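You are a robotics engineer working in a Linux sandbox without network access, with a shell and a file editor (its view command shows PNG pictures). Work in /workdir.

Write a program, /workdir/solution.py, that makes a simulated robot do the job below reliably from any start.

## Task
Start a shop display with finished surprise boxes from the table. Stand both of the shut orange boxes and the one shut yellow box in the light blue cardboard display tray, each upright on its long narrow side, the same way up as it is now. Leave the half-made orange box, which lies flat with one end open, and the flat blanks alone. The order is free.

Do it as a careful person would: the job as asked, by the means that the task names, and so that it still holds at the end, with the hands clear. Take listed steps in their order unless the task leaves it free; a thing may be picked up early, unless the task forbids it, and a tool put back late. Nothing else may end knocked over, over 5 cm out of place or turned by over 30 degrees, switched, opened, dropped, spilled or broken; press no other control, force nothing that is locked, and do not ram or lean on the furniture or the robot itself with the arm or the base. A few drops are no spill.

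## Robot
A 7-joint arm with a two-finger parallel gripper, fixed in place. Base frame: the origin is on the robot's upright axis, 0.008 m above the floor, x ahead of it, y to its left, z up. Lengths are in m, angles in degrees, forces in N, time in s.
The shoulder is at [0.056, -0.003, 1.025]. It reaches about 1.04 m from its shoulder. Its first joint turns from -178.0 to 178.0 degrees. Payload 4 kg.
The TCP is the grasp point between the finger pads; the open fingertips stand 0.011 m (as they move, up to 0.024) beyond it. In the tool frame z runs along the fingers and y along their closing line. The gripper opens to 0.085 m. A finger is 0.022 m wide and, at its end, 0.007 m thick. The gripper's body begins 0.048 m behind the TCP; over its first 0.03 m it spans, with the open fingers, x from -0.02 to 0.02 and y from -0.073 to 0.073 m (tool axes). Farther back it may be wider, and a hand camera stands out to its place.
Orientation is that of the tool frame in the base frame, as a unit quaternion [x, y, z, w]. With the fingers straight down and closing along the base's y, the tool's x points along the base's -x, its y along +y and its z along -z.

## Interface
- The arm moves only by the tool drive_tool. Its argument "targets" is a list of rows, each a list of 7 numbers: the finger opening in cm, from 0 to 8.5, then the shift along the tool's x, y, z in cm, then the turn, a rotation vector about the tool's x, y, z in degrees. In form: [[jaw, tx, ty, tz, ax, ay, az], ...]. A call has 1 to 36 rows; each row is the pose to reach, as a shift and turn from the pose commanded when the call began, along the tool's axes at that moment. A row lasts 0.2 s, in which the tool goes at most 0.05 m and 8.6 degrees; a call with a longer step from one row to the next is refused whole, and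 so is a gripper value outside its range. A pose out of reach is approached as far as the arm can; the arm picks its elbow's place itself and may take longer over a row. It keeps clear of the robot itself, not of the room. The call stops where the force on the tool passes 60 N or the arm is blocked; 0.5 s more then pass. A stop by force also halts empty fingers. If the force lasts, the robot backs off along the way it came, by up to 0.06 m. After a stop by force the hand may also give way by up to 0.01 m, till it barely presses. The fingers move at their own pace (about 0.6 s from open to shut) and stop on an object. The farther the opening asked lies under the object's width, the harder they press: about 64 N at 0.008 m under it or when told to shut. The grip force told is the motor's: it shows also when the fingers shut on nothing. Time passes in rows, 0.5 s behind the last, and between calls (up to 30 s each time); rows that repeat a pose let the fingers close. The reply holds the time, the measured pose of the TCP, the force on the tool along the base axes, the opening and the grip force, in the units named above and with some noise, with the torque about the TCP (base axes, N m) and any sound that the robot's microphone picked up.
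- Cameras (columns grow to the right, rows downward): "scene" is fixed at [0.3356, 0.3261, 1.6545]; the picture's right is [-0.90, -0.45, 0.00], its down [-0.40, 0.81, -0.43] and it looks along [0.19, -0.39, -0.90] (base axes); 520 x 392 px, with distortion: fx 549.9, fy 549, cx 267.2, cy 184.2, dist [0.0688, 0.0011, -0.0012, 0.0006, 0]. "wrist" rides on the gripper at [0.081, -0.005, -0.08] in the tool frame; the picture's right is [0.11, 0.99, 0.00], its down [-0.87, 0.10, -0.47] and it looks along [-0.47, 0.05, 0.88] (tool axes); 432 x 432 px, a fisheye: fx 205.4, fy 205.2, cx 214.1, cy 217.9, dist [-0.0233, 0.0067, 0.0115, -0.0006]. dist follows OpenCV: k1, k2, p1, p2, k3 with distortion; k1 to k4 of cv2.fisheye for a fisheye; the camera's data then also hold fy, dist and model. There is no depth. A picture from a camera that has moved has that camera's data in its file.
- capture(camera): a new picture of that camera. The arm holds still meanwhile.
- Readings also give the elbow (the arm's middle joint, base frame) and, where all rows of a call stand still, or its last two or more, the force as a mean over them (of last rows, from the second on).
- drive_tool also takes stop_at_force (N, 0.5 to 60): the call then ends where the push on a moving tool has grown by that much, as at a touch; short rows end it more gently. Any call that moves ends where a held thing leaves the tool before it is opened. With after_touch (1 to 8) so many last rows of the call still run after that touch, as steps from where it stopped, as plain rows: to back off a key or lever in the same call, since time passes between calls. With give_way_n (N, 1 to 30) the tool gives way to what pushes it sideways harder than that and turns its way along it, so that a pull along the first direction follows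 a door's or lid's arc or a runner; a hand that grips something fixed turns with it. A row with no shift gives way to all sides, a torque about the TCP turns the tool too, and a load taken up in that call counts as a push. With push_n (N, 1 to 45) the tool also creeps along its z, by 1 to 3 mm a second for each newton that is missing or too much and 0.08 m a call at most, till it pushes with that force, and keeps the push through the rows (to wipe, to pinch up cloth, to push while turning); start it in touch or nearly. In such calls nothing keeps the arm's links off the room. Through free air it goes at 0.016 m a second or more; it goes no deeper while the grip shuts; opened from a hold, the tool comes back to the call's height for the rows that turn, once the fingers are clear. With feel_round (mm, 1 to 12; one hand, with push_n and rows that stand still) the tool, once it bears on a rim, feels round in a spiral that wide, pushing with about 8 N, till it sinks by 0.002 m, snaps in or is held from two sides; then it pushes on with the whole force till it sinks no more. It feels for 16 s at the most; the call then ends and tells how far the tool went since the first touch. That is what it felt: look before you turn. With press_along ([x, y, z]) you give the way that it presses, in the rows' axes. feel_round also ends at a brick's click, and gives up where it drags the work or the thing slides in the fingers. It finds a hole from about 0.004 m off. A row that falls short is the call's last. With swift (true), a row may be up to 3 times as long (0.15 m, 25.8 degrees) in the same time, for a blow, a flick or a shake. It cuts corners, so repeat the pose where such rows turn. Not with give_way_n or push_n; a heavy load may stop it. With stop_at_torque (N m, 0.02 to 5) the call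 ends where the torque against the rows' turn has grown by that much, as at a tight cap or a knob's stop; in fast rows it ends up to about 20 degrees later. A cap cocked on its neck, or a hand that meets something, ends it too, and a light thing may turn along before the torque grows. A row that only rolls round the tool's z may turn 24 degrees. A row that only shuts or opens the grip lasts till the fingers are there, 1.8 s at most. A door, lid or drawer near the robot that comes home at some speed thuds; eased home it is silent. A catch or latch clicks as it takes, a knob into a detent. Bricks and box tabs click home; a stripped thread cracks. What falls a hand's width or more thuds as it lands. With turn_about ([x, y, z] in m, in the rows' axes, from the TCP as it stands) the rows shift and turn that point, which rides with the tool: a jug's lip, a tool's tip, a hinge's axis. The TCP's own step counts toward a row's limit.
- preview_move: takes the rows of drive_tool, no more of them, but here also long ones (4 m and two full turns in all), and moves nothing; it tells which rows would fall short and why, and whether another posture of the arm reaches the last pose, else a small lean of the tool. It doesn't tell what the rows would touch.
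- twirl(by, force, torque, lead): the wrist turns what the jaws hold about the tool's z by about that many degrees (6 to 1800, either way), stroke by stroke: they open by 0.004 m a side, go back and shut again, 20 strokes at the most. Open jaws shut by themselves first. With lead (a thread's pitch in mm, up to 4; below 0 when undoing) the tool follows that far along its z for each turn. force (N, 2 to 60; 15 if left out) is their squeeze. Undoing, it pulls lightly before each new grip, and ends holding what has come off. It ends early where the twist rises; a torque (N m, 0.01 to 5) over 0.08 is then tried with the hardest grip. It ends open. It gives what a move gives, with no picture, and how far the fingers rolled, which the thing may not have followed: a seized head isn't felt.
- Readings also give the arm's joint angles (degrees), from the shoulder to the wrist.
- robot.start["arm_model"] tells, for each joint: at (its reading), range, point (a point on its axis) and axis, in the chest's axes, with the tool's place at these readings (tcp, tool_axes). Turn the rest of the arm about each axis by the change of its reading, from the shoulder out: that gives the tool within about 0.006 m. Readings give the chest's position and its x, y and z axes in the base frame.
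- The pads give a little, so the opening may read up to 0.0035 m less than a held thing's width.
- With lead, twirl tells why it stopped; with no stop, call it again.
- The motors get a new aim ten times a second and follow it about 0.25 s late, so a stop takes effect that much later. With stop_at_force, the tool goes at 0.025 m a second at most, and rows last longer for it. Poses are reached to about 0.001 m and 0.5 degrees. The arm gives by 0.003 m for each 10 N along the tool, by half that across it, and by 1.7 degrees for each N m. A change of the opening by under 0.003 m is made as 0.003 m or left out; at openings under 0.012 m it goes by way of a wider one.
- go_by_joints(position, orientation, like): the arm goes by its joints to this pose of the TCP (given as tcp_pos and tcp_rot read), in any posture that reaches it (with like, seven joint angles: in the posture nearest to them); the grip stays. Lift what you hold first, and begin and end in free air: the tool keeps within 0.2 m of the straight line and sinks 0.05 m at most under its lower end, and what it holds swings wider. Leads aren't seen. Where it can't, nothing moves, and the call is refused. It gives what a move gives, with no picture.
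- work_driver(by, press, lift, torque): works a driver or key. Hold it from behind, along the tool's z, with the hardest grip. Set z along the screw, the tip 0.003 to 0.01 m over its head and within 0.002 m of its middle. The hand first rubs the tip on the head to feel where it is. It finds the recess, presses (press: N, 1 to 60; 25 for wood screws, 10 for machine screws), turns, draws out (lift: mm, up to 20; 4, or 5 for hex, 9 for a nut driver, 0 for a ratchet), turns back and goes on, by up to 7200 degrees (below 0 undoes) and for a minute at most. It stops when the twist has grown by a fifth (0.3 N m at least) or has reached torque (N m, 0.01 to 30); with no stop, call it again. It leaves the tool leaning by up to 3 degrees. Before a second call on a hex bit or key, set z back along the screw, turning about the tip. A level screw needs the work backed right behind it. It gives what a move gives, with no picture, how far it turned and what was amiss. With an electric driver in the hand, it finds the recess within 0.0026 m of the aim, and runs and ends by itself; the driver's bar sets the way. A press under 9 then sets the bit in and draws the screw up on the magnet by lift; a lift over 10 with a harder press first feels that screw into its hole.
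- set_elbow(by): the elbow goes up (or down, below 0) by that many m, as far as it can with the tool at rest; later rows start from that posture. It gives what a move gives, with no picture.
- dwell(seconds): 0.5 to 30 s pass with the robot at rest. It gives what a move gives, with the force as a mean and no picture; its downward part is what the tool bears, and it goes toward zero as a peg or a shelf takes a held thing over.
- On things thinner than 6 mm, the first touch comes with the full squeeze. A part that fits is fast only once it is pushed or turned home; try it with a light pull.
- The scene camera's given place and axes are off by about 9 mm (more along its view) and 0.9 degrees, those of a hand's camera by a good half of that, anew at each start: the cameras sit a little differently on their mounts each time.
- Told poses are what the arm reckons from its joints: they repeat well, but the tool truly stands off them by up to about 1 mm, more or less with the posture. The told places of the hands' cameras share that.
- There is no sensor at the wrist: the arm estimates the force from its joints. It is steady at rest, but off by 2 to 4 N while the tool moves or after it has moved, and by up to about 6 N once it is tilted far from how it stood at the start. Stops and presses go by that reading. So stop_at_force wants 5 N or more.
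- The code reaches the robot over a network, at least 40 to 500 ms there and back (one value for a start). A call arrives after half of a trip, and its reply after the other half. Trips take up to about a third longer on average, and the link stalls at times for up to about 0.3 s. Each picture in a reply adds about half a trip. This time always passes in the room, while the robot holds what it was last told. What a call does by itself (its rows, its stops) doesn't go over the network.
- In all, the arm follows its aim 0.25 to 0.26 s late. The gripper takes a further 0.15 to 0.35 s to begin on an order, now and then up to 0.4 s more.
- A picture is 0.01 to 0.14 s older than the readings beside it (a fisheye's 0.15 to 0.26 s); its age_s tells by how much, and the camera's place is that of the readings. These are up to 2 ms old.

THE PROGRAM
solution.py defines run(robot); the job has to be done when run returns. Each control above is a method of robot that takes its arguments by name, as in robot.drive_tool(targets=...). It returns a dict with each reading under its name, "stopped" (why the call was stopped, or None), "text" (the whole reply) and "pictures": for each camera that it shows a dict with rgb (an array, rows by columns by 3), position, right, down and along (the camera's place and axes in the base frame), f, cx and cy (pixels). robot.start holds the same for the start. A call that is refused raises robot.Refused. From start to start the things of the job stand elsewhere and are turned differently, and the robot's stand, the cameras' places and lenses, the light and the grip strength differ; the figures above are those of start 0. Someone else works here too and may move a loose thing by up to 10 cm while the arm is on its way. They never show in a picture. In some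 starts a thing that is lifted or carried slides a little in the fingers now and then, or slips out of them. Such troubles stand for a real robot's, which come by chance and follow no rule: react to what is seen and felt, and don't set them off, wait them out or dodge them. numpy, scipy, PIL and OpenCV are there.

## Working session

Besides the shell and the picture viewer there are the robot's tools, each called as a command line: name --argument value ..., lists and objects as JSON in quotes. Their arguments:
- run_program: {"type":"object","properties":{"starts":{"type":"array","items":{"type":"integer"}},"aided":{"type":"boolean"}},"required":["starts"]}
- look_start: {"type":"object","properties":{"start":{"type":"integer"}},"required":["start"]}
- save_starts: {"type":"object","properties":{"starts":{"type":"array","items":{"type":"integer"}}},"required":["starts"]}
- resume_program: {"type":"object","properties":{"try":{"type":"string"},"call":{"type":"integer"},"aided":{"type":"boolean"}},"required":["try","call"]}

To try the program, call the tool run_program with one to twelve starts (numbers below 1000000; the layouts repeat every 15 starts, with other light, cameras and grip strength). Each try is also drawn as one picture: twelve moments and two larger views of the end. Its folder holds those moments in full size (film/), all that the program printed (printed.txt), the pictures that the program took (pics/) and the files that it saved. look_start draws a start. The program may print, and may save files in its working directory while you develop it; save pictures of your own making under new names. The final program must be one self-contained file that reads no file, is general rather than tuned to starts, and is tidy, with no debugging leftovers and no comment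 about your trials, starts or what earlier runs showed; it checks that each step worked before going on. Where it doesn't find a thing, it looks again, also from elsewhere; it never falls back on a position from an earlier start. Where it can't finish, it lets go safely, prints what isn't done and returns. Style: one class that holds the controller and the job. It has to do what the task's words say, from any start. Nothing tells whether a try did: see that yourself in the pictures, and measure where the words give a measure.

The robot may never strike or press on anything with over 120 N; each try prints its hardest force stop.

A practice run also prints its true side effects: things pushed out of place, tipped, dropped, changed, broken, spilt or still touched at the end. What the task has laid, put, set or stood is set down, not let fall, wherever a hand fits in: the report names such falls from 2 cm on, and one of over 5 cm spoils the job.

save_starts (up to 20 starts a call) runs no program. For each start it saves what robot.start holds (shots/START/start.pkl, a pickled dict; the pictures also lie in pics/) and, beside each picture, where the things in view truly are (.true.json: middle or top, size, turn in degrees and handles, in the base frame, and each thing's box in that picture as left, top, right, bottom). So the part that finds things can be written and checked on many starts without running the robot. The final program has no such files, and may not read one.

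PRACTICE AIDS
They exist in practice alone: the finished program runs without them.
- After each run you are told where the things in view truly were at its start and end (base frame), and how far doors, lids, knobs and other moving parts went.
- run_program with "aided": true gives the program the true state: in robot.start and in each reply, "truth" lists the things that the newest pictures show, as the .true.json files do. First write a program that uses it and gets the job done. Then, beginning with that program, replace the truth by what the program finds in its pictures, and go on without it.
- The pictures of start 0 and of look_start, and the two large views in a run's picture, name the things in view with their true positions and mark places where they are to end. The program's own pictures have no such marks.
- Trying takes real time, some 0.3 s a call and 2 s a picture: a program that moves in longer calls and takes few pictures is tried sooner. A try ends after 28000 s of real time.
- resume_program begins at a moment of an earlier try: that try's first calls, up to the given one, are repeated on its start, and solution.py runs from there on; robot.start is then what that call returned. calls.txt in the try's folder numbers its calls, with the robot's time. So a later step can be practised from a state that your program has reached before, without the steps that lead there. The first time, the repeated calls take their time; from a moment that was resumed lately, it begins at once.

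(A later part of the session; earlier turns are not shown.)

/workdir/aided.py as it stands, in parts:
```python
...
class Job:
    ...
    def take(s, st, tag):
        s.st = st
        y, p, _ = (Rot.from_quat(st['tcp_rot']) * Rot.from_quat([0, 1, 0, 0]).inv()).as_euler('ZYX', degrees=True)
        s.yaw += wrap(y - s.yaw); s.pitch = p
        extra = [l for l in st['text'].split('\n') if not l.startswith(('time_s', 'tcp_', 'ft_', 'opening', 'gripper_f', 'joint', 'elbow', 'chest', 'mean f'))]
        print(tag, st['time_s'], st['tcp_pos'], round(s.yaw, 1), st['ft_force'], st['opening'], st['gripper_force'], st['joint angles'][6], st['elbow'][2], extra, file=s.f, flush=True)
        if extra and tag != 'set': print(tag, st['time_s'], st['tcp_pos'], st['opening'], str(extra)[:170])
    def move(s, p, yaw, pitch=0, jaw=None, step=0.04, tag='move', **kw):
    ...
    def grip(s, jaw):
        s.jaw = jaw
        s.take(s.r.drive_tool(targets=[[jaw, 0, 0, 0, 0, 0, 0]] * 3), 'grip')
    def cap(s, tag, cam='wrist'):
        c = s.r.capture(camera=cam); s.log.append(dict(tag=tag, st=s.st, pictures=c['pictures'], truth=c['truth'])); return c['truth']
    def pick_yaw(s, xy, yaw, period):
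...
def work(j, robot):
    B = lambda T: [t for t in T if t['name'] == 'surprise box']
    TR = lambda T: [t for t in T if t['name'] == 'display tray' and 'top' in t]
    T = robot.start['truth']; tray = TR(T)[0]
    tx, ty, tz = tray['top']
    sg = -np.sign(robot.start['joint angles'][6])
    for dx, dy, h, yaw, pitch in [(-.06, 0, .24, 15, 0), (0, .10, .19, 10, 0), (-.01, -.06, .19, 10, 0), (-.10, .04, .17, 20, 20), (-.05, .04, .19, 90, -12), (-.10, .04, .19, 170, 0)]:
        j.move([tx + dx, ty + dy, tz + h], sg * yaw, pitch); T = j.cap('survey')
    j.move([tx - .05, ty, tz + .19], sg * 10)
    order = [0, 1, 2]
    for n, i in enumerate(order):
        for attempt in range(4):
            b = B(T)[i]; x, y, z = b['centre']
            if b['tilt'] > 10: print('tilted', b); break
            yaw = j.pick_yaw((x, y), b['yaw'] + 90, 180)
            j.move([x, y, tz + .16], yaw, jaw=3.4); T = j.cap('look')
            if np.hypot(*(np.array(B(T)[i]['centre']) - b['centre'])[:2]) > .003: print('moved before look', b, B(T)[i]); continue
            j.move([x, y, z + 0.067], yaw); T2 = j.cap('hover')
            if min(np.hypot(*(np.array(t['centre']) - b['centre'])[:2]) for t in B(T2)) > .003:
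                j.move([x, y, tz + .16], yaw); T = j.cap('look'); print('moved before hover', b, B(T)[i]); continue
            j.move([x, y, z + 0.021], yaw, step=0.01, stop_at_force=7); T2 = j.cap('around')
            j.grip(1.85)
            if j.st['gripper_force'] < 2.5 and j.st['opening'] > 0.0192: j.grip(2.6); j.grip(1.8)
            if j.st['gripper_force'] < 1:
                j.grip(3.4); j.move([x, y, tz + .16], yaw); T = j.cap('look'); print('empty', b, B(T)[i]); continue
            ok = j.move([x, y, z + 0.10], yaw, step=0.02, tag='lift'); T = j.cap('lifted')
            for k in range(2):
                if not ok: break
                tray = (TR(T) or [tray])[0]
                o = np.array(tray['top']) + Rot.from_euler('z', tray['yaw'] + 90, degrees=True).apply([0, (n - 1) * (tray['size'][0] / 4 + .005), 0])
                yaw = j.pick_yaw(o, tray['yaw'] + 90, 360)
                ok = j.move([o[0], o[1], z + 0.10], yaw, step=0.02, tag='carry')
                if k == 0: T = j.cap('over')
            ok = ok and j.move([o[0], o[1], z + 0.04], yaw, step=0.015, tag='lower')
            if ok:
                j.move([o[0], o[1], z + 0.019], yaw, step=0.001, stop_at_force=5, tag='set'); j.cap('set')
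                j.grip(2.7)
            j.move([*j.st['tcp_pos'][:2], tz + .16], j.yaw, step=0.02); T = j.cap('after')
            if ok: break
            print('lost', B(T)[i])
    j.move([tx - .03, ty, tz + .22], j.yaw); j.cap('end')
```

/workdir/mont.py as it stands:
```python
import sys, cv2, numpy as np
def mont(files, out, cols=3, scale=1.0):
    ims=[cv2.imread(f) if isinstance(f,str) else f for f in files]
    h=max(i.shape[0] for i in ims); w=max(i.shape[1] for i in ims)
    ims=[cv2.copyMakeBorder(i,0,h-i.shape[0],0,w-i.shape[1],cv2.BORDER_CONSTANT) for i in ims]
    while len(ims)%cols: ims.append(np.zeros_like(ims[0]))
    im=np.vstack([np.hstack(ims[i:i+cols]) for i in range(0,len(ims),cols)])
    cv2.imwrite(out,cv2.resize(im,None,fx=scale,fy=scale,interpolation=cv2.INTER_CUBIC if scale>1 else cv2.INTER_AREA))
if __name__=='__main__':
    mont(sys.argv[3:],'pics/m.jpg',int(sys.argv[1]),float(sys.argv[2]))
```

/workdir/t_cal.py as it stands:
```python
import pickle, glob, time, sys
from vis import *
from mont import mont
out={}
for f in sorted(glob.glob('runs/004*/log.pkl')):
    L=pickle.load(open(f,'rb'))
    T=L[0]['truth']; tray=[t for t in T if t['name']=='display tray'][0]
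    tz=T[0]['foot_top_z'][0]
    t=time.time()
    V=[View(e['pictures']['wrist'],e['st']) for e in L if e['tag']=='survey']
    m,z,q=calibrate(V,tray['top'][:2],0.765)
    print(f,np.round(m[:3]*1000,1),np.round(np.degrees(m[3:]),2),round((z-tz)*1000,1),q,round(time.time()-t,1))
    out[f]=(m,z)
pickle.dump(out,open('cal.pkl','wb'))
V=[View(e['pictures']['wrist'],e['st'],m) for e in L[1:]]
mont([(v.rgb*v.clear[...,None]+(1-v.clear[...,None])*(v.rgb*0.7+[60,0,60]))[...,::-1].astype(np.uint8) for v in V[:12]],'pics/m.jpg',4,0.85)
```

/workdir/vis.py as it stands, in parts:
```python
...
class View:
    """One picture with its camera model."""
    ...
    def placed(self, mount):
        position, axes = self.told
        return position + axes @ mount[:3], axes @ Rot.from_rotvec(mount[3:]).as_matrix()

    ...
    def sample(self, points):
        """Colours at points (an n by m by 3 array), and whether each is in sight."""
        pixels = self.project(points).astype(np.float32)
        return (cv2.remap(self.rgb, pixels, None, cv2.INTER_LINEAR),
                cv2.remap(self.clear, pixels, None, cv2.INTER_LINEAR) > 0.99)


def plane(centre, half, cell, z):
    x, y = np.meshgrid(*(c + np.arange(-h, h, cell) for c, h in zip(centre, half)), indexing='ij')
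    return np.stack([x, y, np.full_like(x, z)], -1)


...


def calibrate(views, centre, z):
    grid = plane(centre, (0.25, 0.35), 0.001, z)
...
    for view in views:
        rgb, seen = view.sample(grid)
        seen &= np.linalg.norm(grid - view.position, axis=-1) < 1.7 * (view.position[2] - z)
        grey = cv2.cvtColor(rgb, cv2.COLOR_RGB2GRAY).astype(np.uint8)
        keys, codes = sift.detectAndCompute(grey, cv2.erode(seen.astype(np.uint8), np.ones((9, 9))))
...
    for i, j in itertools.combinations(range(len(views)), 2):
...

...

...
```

View /workdir/pics/m.jpg

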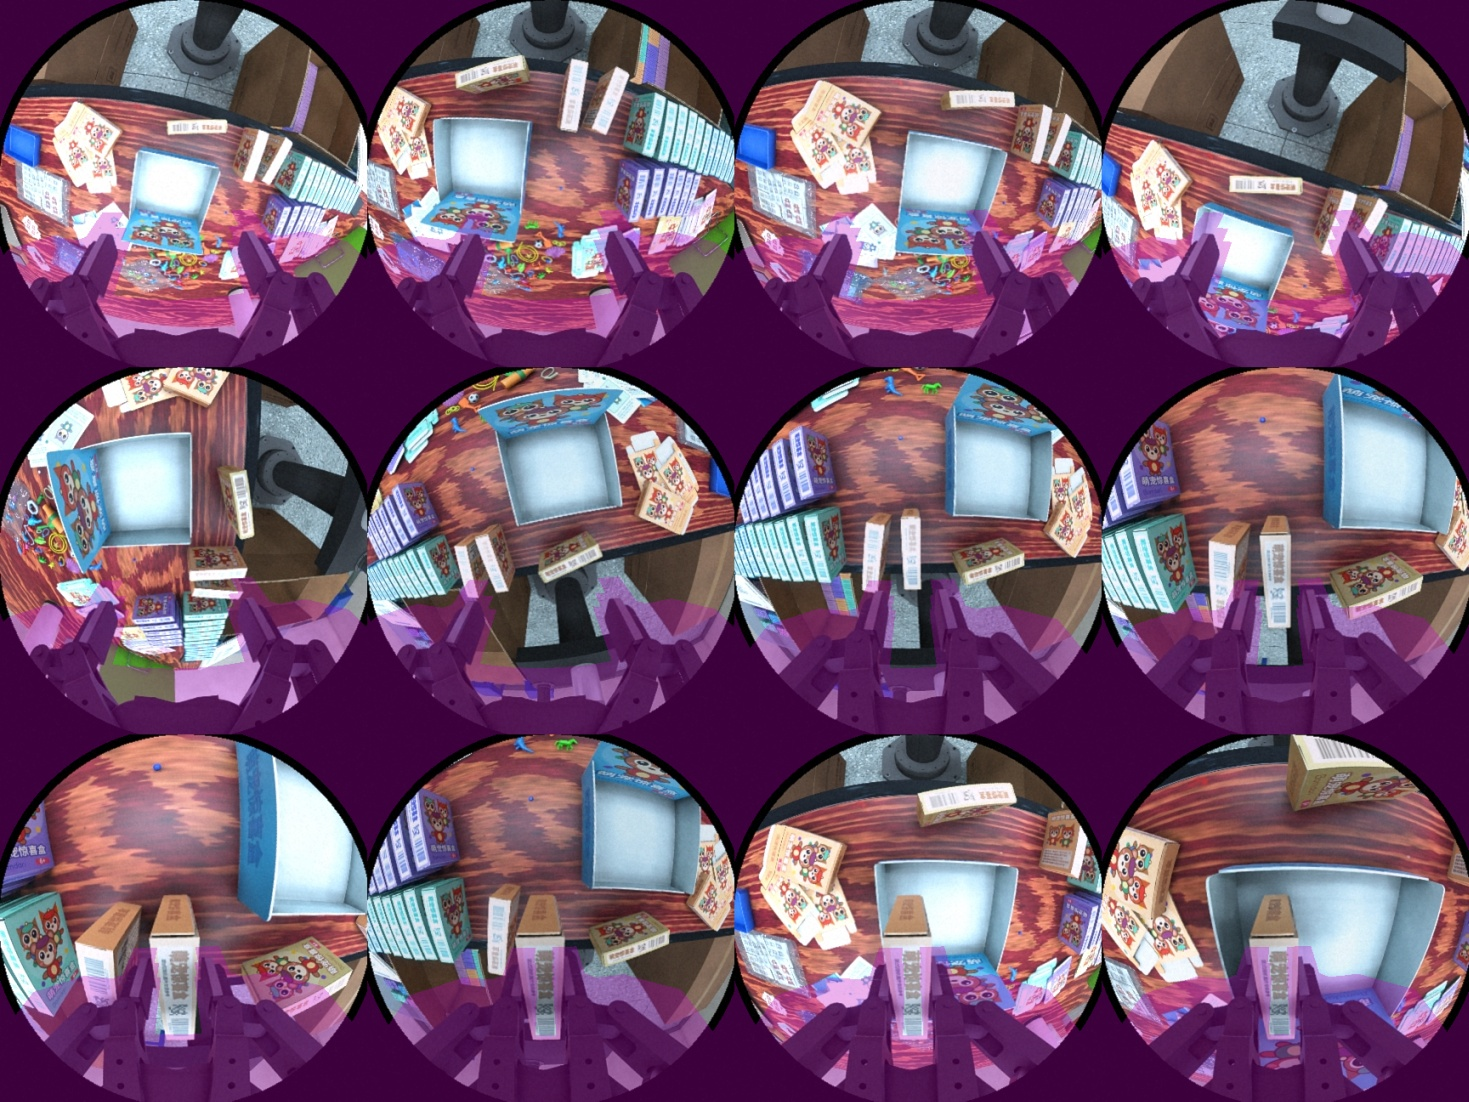

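```bash
cd /workdir; python3 - <<'E'
s=open('vis.py').read()
s=s[:s.index('def calibrate')]+'''def woodiness(rgb):
    """How far a colour leans to the red-brown of the table top."""
    return (rgb[..., 0] - rgb[..., 1]) / (rgb[..., 0] + rgb[..., 1] + 20)


def calibrate(views, centre, z):
    grid = plane(centre, (0.25, 0.35), 0.001, z)
    sift, marks = cv2.SIFT_create(4000, contrastThreshold=0.012), []
    for view in views:
        rgb, seen = view.sample(grid)
        seen &= np.linalg.norm(grid - view.position, axis=-1) < 1.7 * (view.position[2] - z)
        grey = cv2.cvtColor(rgb, cv2.COLOR_RGB2GRAY).astype(np.uint8)
        keys, codes = sift.detectAndCompute(grey, cv2.erode(seen.astype(np.uint8), np.ones((9, 9))))
        cells = np.array([k.pt[::-1] for k in keys]) - 0.25
        spots = grid[0, 0] + np.pad(cells, ((0, 0), (0, 1))) * 0.001
        wood = cv2.erode(cv2.blur(woodiness(rgb), (3, 3)), np.ones((15, 15)))[tuple(cells.astype(int).T)] > 0.03
        marks.append((spots, codes, (spots - view.position) @ view.axes, wood))
    index, rays, wood = [], [], []
    for i, j in itertools.combinations(range(len(views)), 2):
        for best, second in cv2.BFMatcher().knnMatch(marks[i][1], marks[j][1], 2):
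            a, b = best.queryIdx, best.trainIdx
            if best.distance < 0.75 * second.distance and np.linalg.norm(marks[i][0][a] - marks[j][0][b]) < 0.05:
                index.append((i, j))
                rays.append((marks[i][2][a], marks[j][2][b]))
                wood.append(marks[i][3][a] and marks[j][3][b])
    index, rays, wood = np.array(index), np.array(rays), np.array(wood)
    rays /= np.linalg.norm(rays, axis=-1, keepdims=True)

    def meet(mount):
        positions, axes = map(np.array, zip(*(view.placed(mount) for view in views)))
        a, b = np.einsum('nkij,nkj->kni', axes[index], rays)
        base, normal = positions[index[:, 1]] - positions[index[:, 0]], np.cross(a, b)
        sine = np.linalg.norm(normal, axis=1)
        reach = (np.cross(base, b) * normal).sum(1) / sine ** 2
        return (base * normal).sum(1) / sine, positions[index[:, 0], 2] + reach * a[:, 2], sine

    mount = np.zeros(6)
    for scale in (0.003, 0.0005):
        mount = least_squares(lambda m: np.r_[meet(m)[0], 0.05 * m], mount, loss='cauchy', f_scale=scale, x_scale=0.01).x
    gap, height, sine = meet(mount)
    top = wood & (abs(gap) < 0.0015) & (sine > 0.25)
    z = np.median(height[top]); z1 = z; m1 = mount
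    top &= abs(height - z) < 0.008
    def both(p):
        gap, height, sine = meet(p[:6])
        return np.r_[gap, ((height - p[6]) * sine)[top], 0.05 * p[:6]]
    p = least_squares(both, np.r_[mount, z], loss='cauchy', f_scale=0.0005, x_scale=0.01).x
    return p[:6], p[6], (len(gap), int(top.sum()), round(1000*np.median(abs(gap)),2), round(1000*(z1-p[6]),1), np.round(1000*(m1-p[:6])[:3],1))
'''
open('vis.py','w').write(s)
E
python3 t_cal.py
```

```text
runs/004_start1/log.pkl [-0.6  4.1 -5. ] [ 0.24 -0.14 -0.29] 2.3 (2158, 270, np.float64(0.64), np.float64(0.5), array([-0.2, -0.1,  0.6])) 1.3
runs/004_start2/log.pkl [ 4.3  5.  -6.2] [-0.51 -0.04  0.43] 0.2 (3296, 555, np.float64(0.36), np.float64(0.4), array([ 0.1,  0.1, -0. ])) 1.5
runs/004_start3/log.pkl [ 5.6  3.7 10. ] [-0.15 -0.34  0.25] -3.2 (2905, 341, np.float64(0.56), np.float64(0.8), array([ 0.1,  0. , -0. ])) 1.2
runs/004_start4/log.pkl [-1.2  4.8  2.3] [ 0.57  0.4  -0.26] 12.3 (2598, 521, np.float64(1.17), np.float64(0.3), array([ 0.2,  0.2, -0.3])) 1.6
runs/004_start5/log.pkl [ 6.2  3.2 -2.5] [-0.07  0.21  0.16] -1.3 (2663, 339, np.float64(0.76), np.float64(0.5), array([-0.4, -0.1,  1.4])) 1.3
runs/004_start6/log.pkl [6.2 4.  7.3] [0.03 0.4  0.21] -1.1 (3266, 446, np.float64(0.47), np.float64(0.2), array([0.1, 0. , 0. ])) 1.4
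runs/004_start7/log.pkl [-7.8  2.5  1.5] [ 0.07 -0.15  0.  ] 0.6 (2659, 568, np.float64(0.47), np.float64(0.6), array([-0.1,  0.2, -0.4])) 1.5
runs/004_start8/log.pkl [0.2 0.5 9. ] [-0.13 -0.11 -0.05] -1.0 (2799, 427, np.float64(0.57), np.float64(0.3), array([-0. ,  0. , -0.2])) 1.6
```

```bash
cd /workdir; cat > t1.py <<'E'
import pickle, glob, time, sys
from vis import *
np.set_printoptions(suppress=True,linewidth=200)
for f in sorted(glob.glob('runs/004*/log.pkl'))[1:5]:
    L=pickle.load(open(f,'rb'))
    V=[View(e['pictures']['wrist'],e['st']) for e in L if e['tag'] in('survey','start')]
    e=np.array([(v.told[0]-v.tcp)@v.tool for v in V])*1000
    print(f, L[1]['pictures']['wrist']['age_s'], np.round(np.linalg.norm(e-e[0],axis=1),1))
    T=L[0]['truth']; tray=[t for t in T if t['name']=='display tray'][0]; tz=T[0]['foot_top_z'][0]
    V=V[1:]
    for k in range(6):
        m,z,q=calibrate(V[:k]+V[k+1:],tray['top'][:2],0.765)
        print('  without',k,np.round(m[:3]*1000,1),round((z-tz)*1000,1),q[2])
E
python3 t1.py; head -7 runs/004_start4/trace.txt | cut -c1-100
```

```text
runs/004_start2/log.pkl 0.187 [0.  0.4 0.3 0.4 0.5 0.1 0.9]
  without 0 [ 4.3  5.  -6.2] 0.2 0.31
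  without 1 [ 4.4  5.1 -6.3] 0.9 0.38
  without 2 [ 4.4  5.  -5.9] -0.1 0.42
  without 3 [ 4.3  5.1 -6.5] 0.3 0.34
  without 4 [ 4.3  5.  -6.1] 0.2 0.36
  without 5 [ 4.3  5.1 -6.3] 0.3 0.36
runs/004_start3/log.pkl 0.185 [0.  0.6 0.6 0.4 0.6 0.5 0.6]
  without 0 [ 5.3  3.5 10.3] -3.8 0.45
  without 1 [5.6 3.8 9.8] -2.1 0.6
  without 2 [ 5.4  3.7 10. ] -1.8 0.48
  without 3 [5.6 5.  7. ] -0.6 0.49
  without 4 [ 6.   3.8 11. ] -4.7 0.56
  without 5 [ 6.1  3.2 10.2] -3.8 0.52
runs/004_start4/log.pkl 0.237 [0.  0.5 0.5 0.4 0.6 0.4 0.6]
  without 0 [-1.8  3.9  3.6] 11.4 0.69
  without 1 [-1.7  5.4  1.4] 14.2 1.35
  without 2 [-0.9  6.9  0.5] 13.0 1.5
  without 3 [-1.5  4.1  3.7] 11.2 0.86
  without 4 [-1.2  4.8 -0.4] 15.3 1.24
  without 5 [-1.8  4.7  0.8] 14.1 1.49
runs/004_start5/log.pkl 0.187 [0.  1.4 0.4 0.8 0.3 0.2 0.2]
  without 0 [ 5.7  2.6 -0.4] -1.2 0.45
  without 1 [ 7.5  6.4 -9.6] 7.1 0.98
  without 2 [ 5.8  3.4 -1.3] 1.2 0.86
  without 3 [ 6.3  2.7 -2.5] -1.7 0.59
  without 4 [ 7.1  6.5 -9.9] 6.6 0.9
  without 5 [ 7.7  8.5 -8.7] 5.5 0.78
move 2.6 [0.6864, 0.0801, 0.9845] -15.2 [-1.3, -0.2, 0.2] 0.0852 0.1 158.1 1.2999 []
move 4.8 [0.7407, 0.1755, 0.9383] -10.1 [-0.4, -1.2, 2.0] 0.0852 0.2 155.5 1.1572 ['out of reach, ap
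move 6.6 [0.7352, 0.0212, 0.9357] -10.1 [-0.7, 0.6, 0.7] 0.0852 0.1 168.4 1.2419 []
move 8.1 [0.6461, 0.1212, 0.9141] -20.1 [0.5, 0.1, 0.8] 0.0852 0.1 150.9 1.21 []
move 11.0 [0.696, 0.12, 0.9342] -90.1 [0.1, 0.0, 0.0] 0.0852 0.0 80.0 1.2591 []
move 13.9 [0.6458, 0.1215, 0.9357] -170.1 [-0.1, -0.4, 0.2] 0.0852 0.0 12.2 1.3131 []
move 18.6 [0.692, 0.0842, 0.935] -24.1 [-1.9, -1.4, 0.3] 0.0852 0.0 148.4 1.29 []
```

```bash
cd /workdir; python3 - <<'E'
s=open('aided.py').read()
s=s.replace("        c = s.r.capture(camera=cam)","        s.take(s.r.dwell(seconds=0.6), 'dwell')\n        c = s.r.capture(camera=cam)")
s=s.replace("[(-.06, 0, .24, 15, 0), (0, .10, .19, 10, 0), (-.01, -.06, .19, 10, 0), (-.10, .04, .17, 20, 20), (-.05, .04, .19, 90, -12), (-.10, .04, .19, 170, 0)]",
 "[(-.04, -.02, .21, 20, 0), (-.04, .13, .19, 25, 0), (-.07, .05 + sg * .06, .17, 90, 25), (-.07, .05 - sg * .05, .21, 90, -20), (-.13, .12, .19, 165, 0), (-.14, -.02, .17, 165, 20)]")
s=s.replace("j.move([x, y, z + 0.021], yaw, step=0.01, stop_at_force=7)","j.move([x, y, z + 0.021], yaw, step=0.003, stop_at_force=10, tag='down')")
s=s.replace("""            if j.st['gripper_force'] < 2.5 and j.st['opening'] > 0.0192: j.grip(2.6); j.grip(1.8)
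""","""            for g in (1.8, 1.75):
                if j.st['gripper_force'] < 4 and j.st['opening'] > 0.019: j.grip(2.6); j.grip(g)
""")
s=s.replace("ok = j.move([x, y, z + 0.10], yaw, step=0.02, tag='lift')","ok = j.move([x, y, z + 0.10], yaw, step=0.005, tag='lift')")
s=s.replace("j.move([o[0], o[1], z + 0.04], yaw, step=0.015, tag='lower')","j.move([o[0], o[1], z + 0.035], yaw, step=0.015, tag='lower')")
open('aided.py','w').write(s)
E
cp aided.py solution.py
```

```text
(no output)
```

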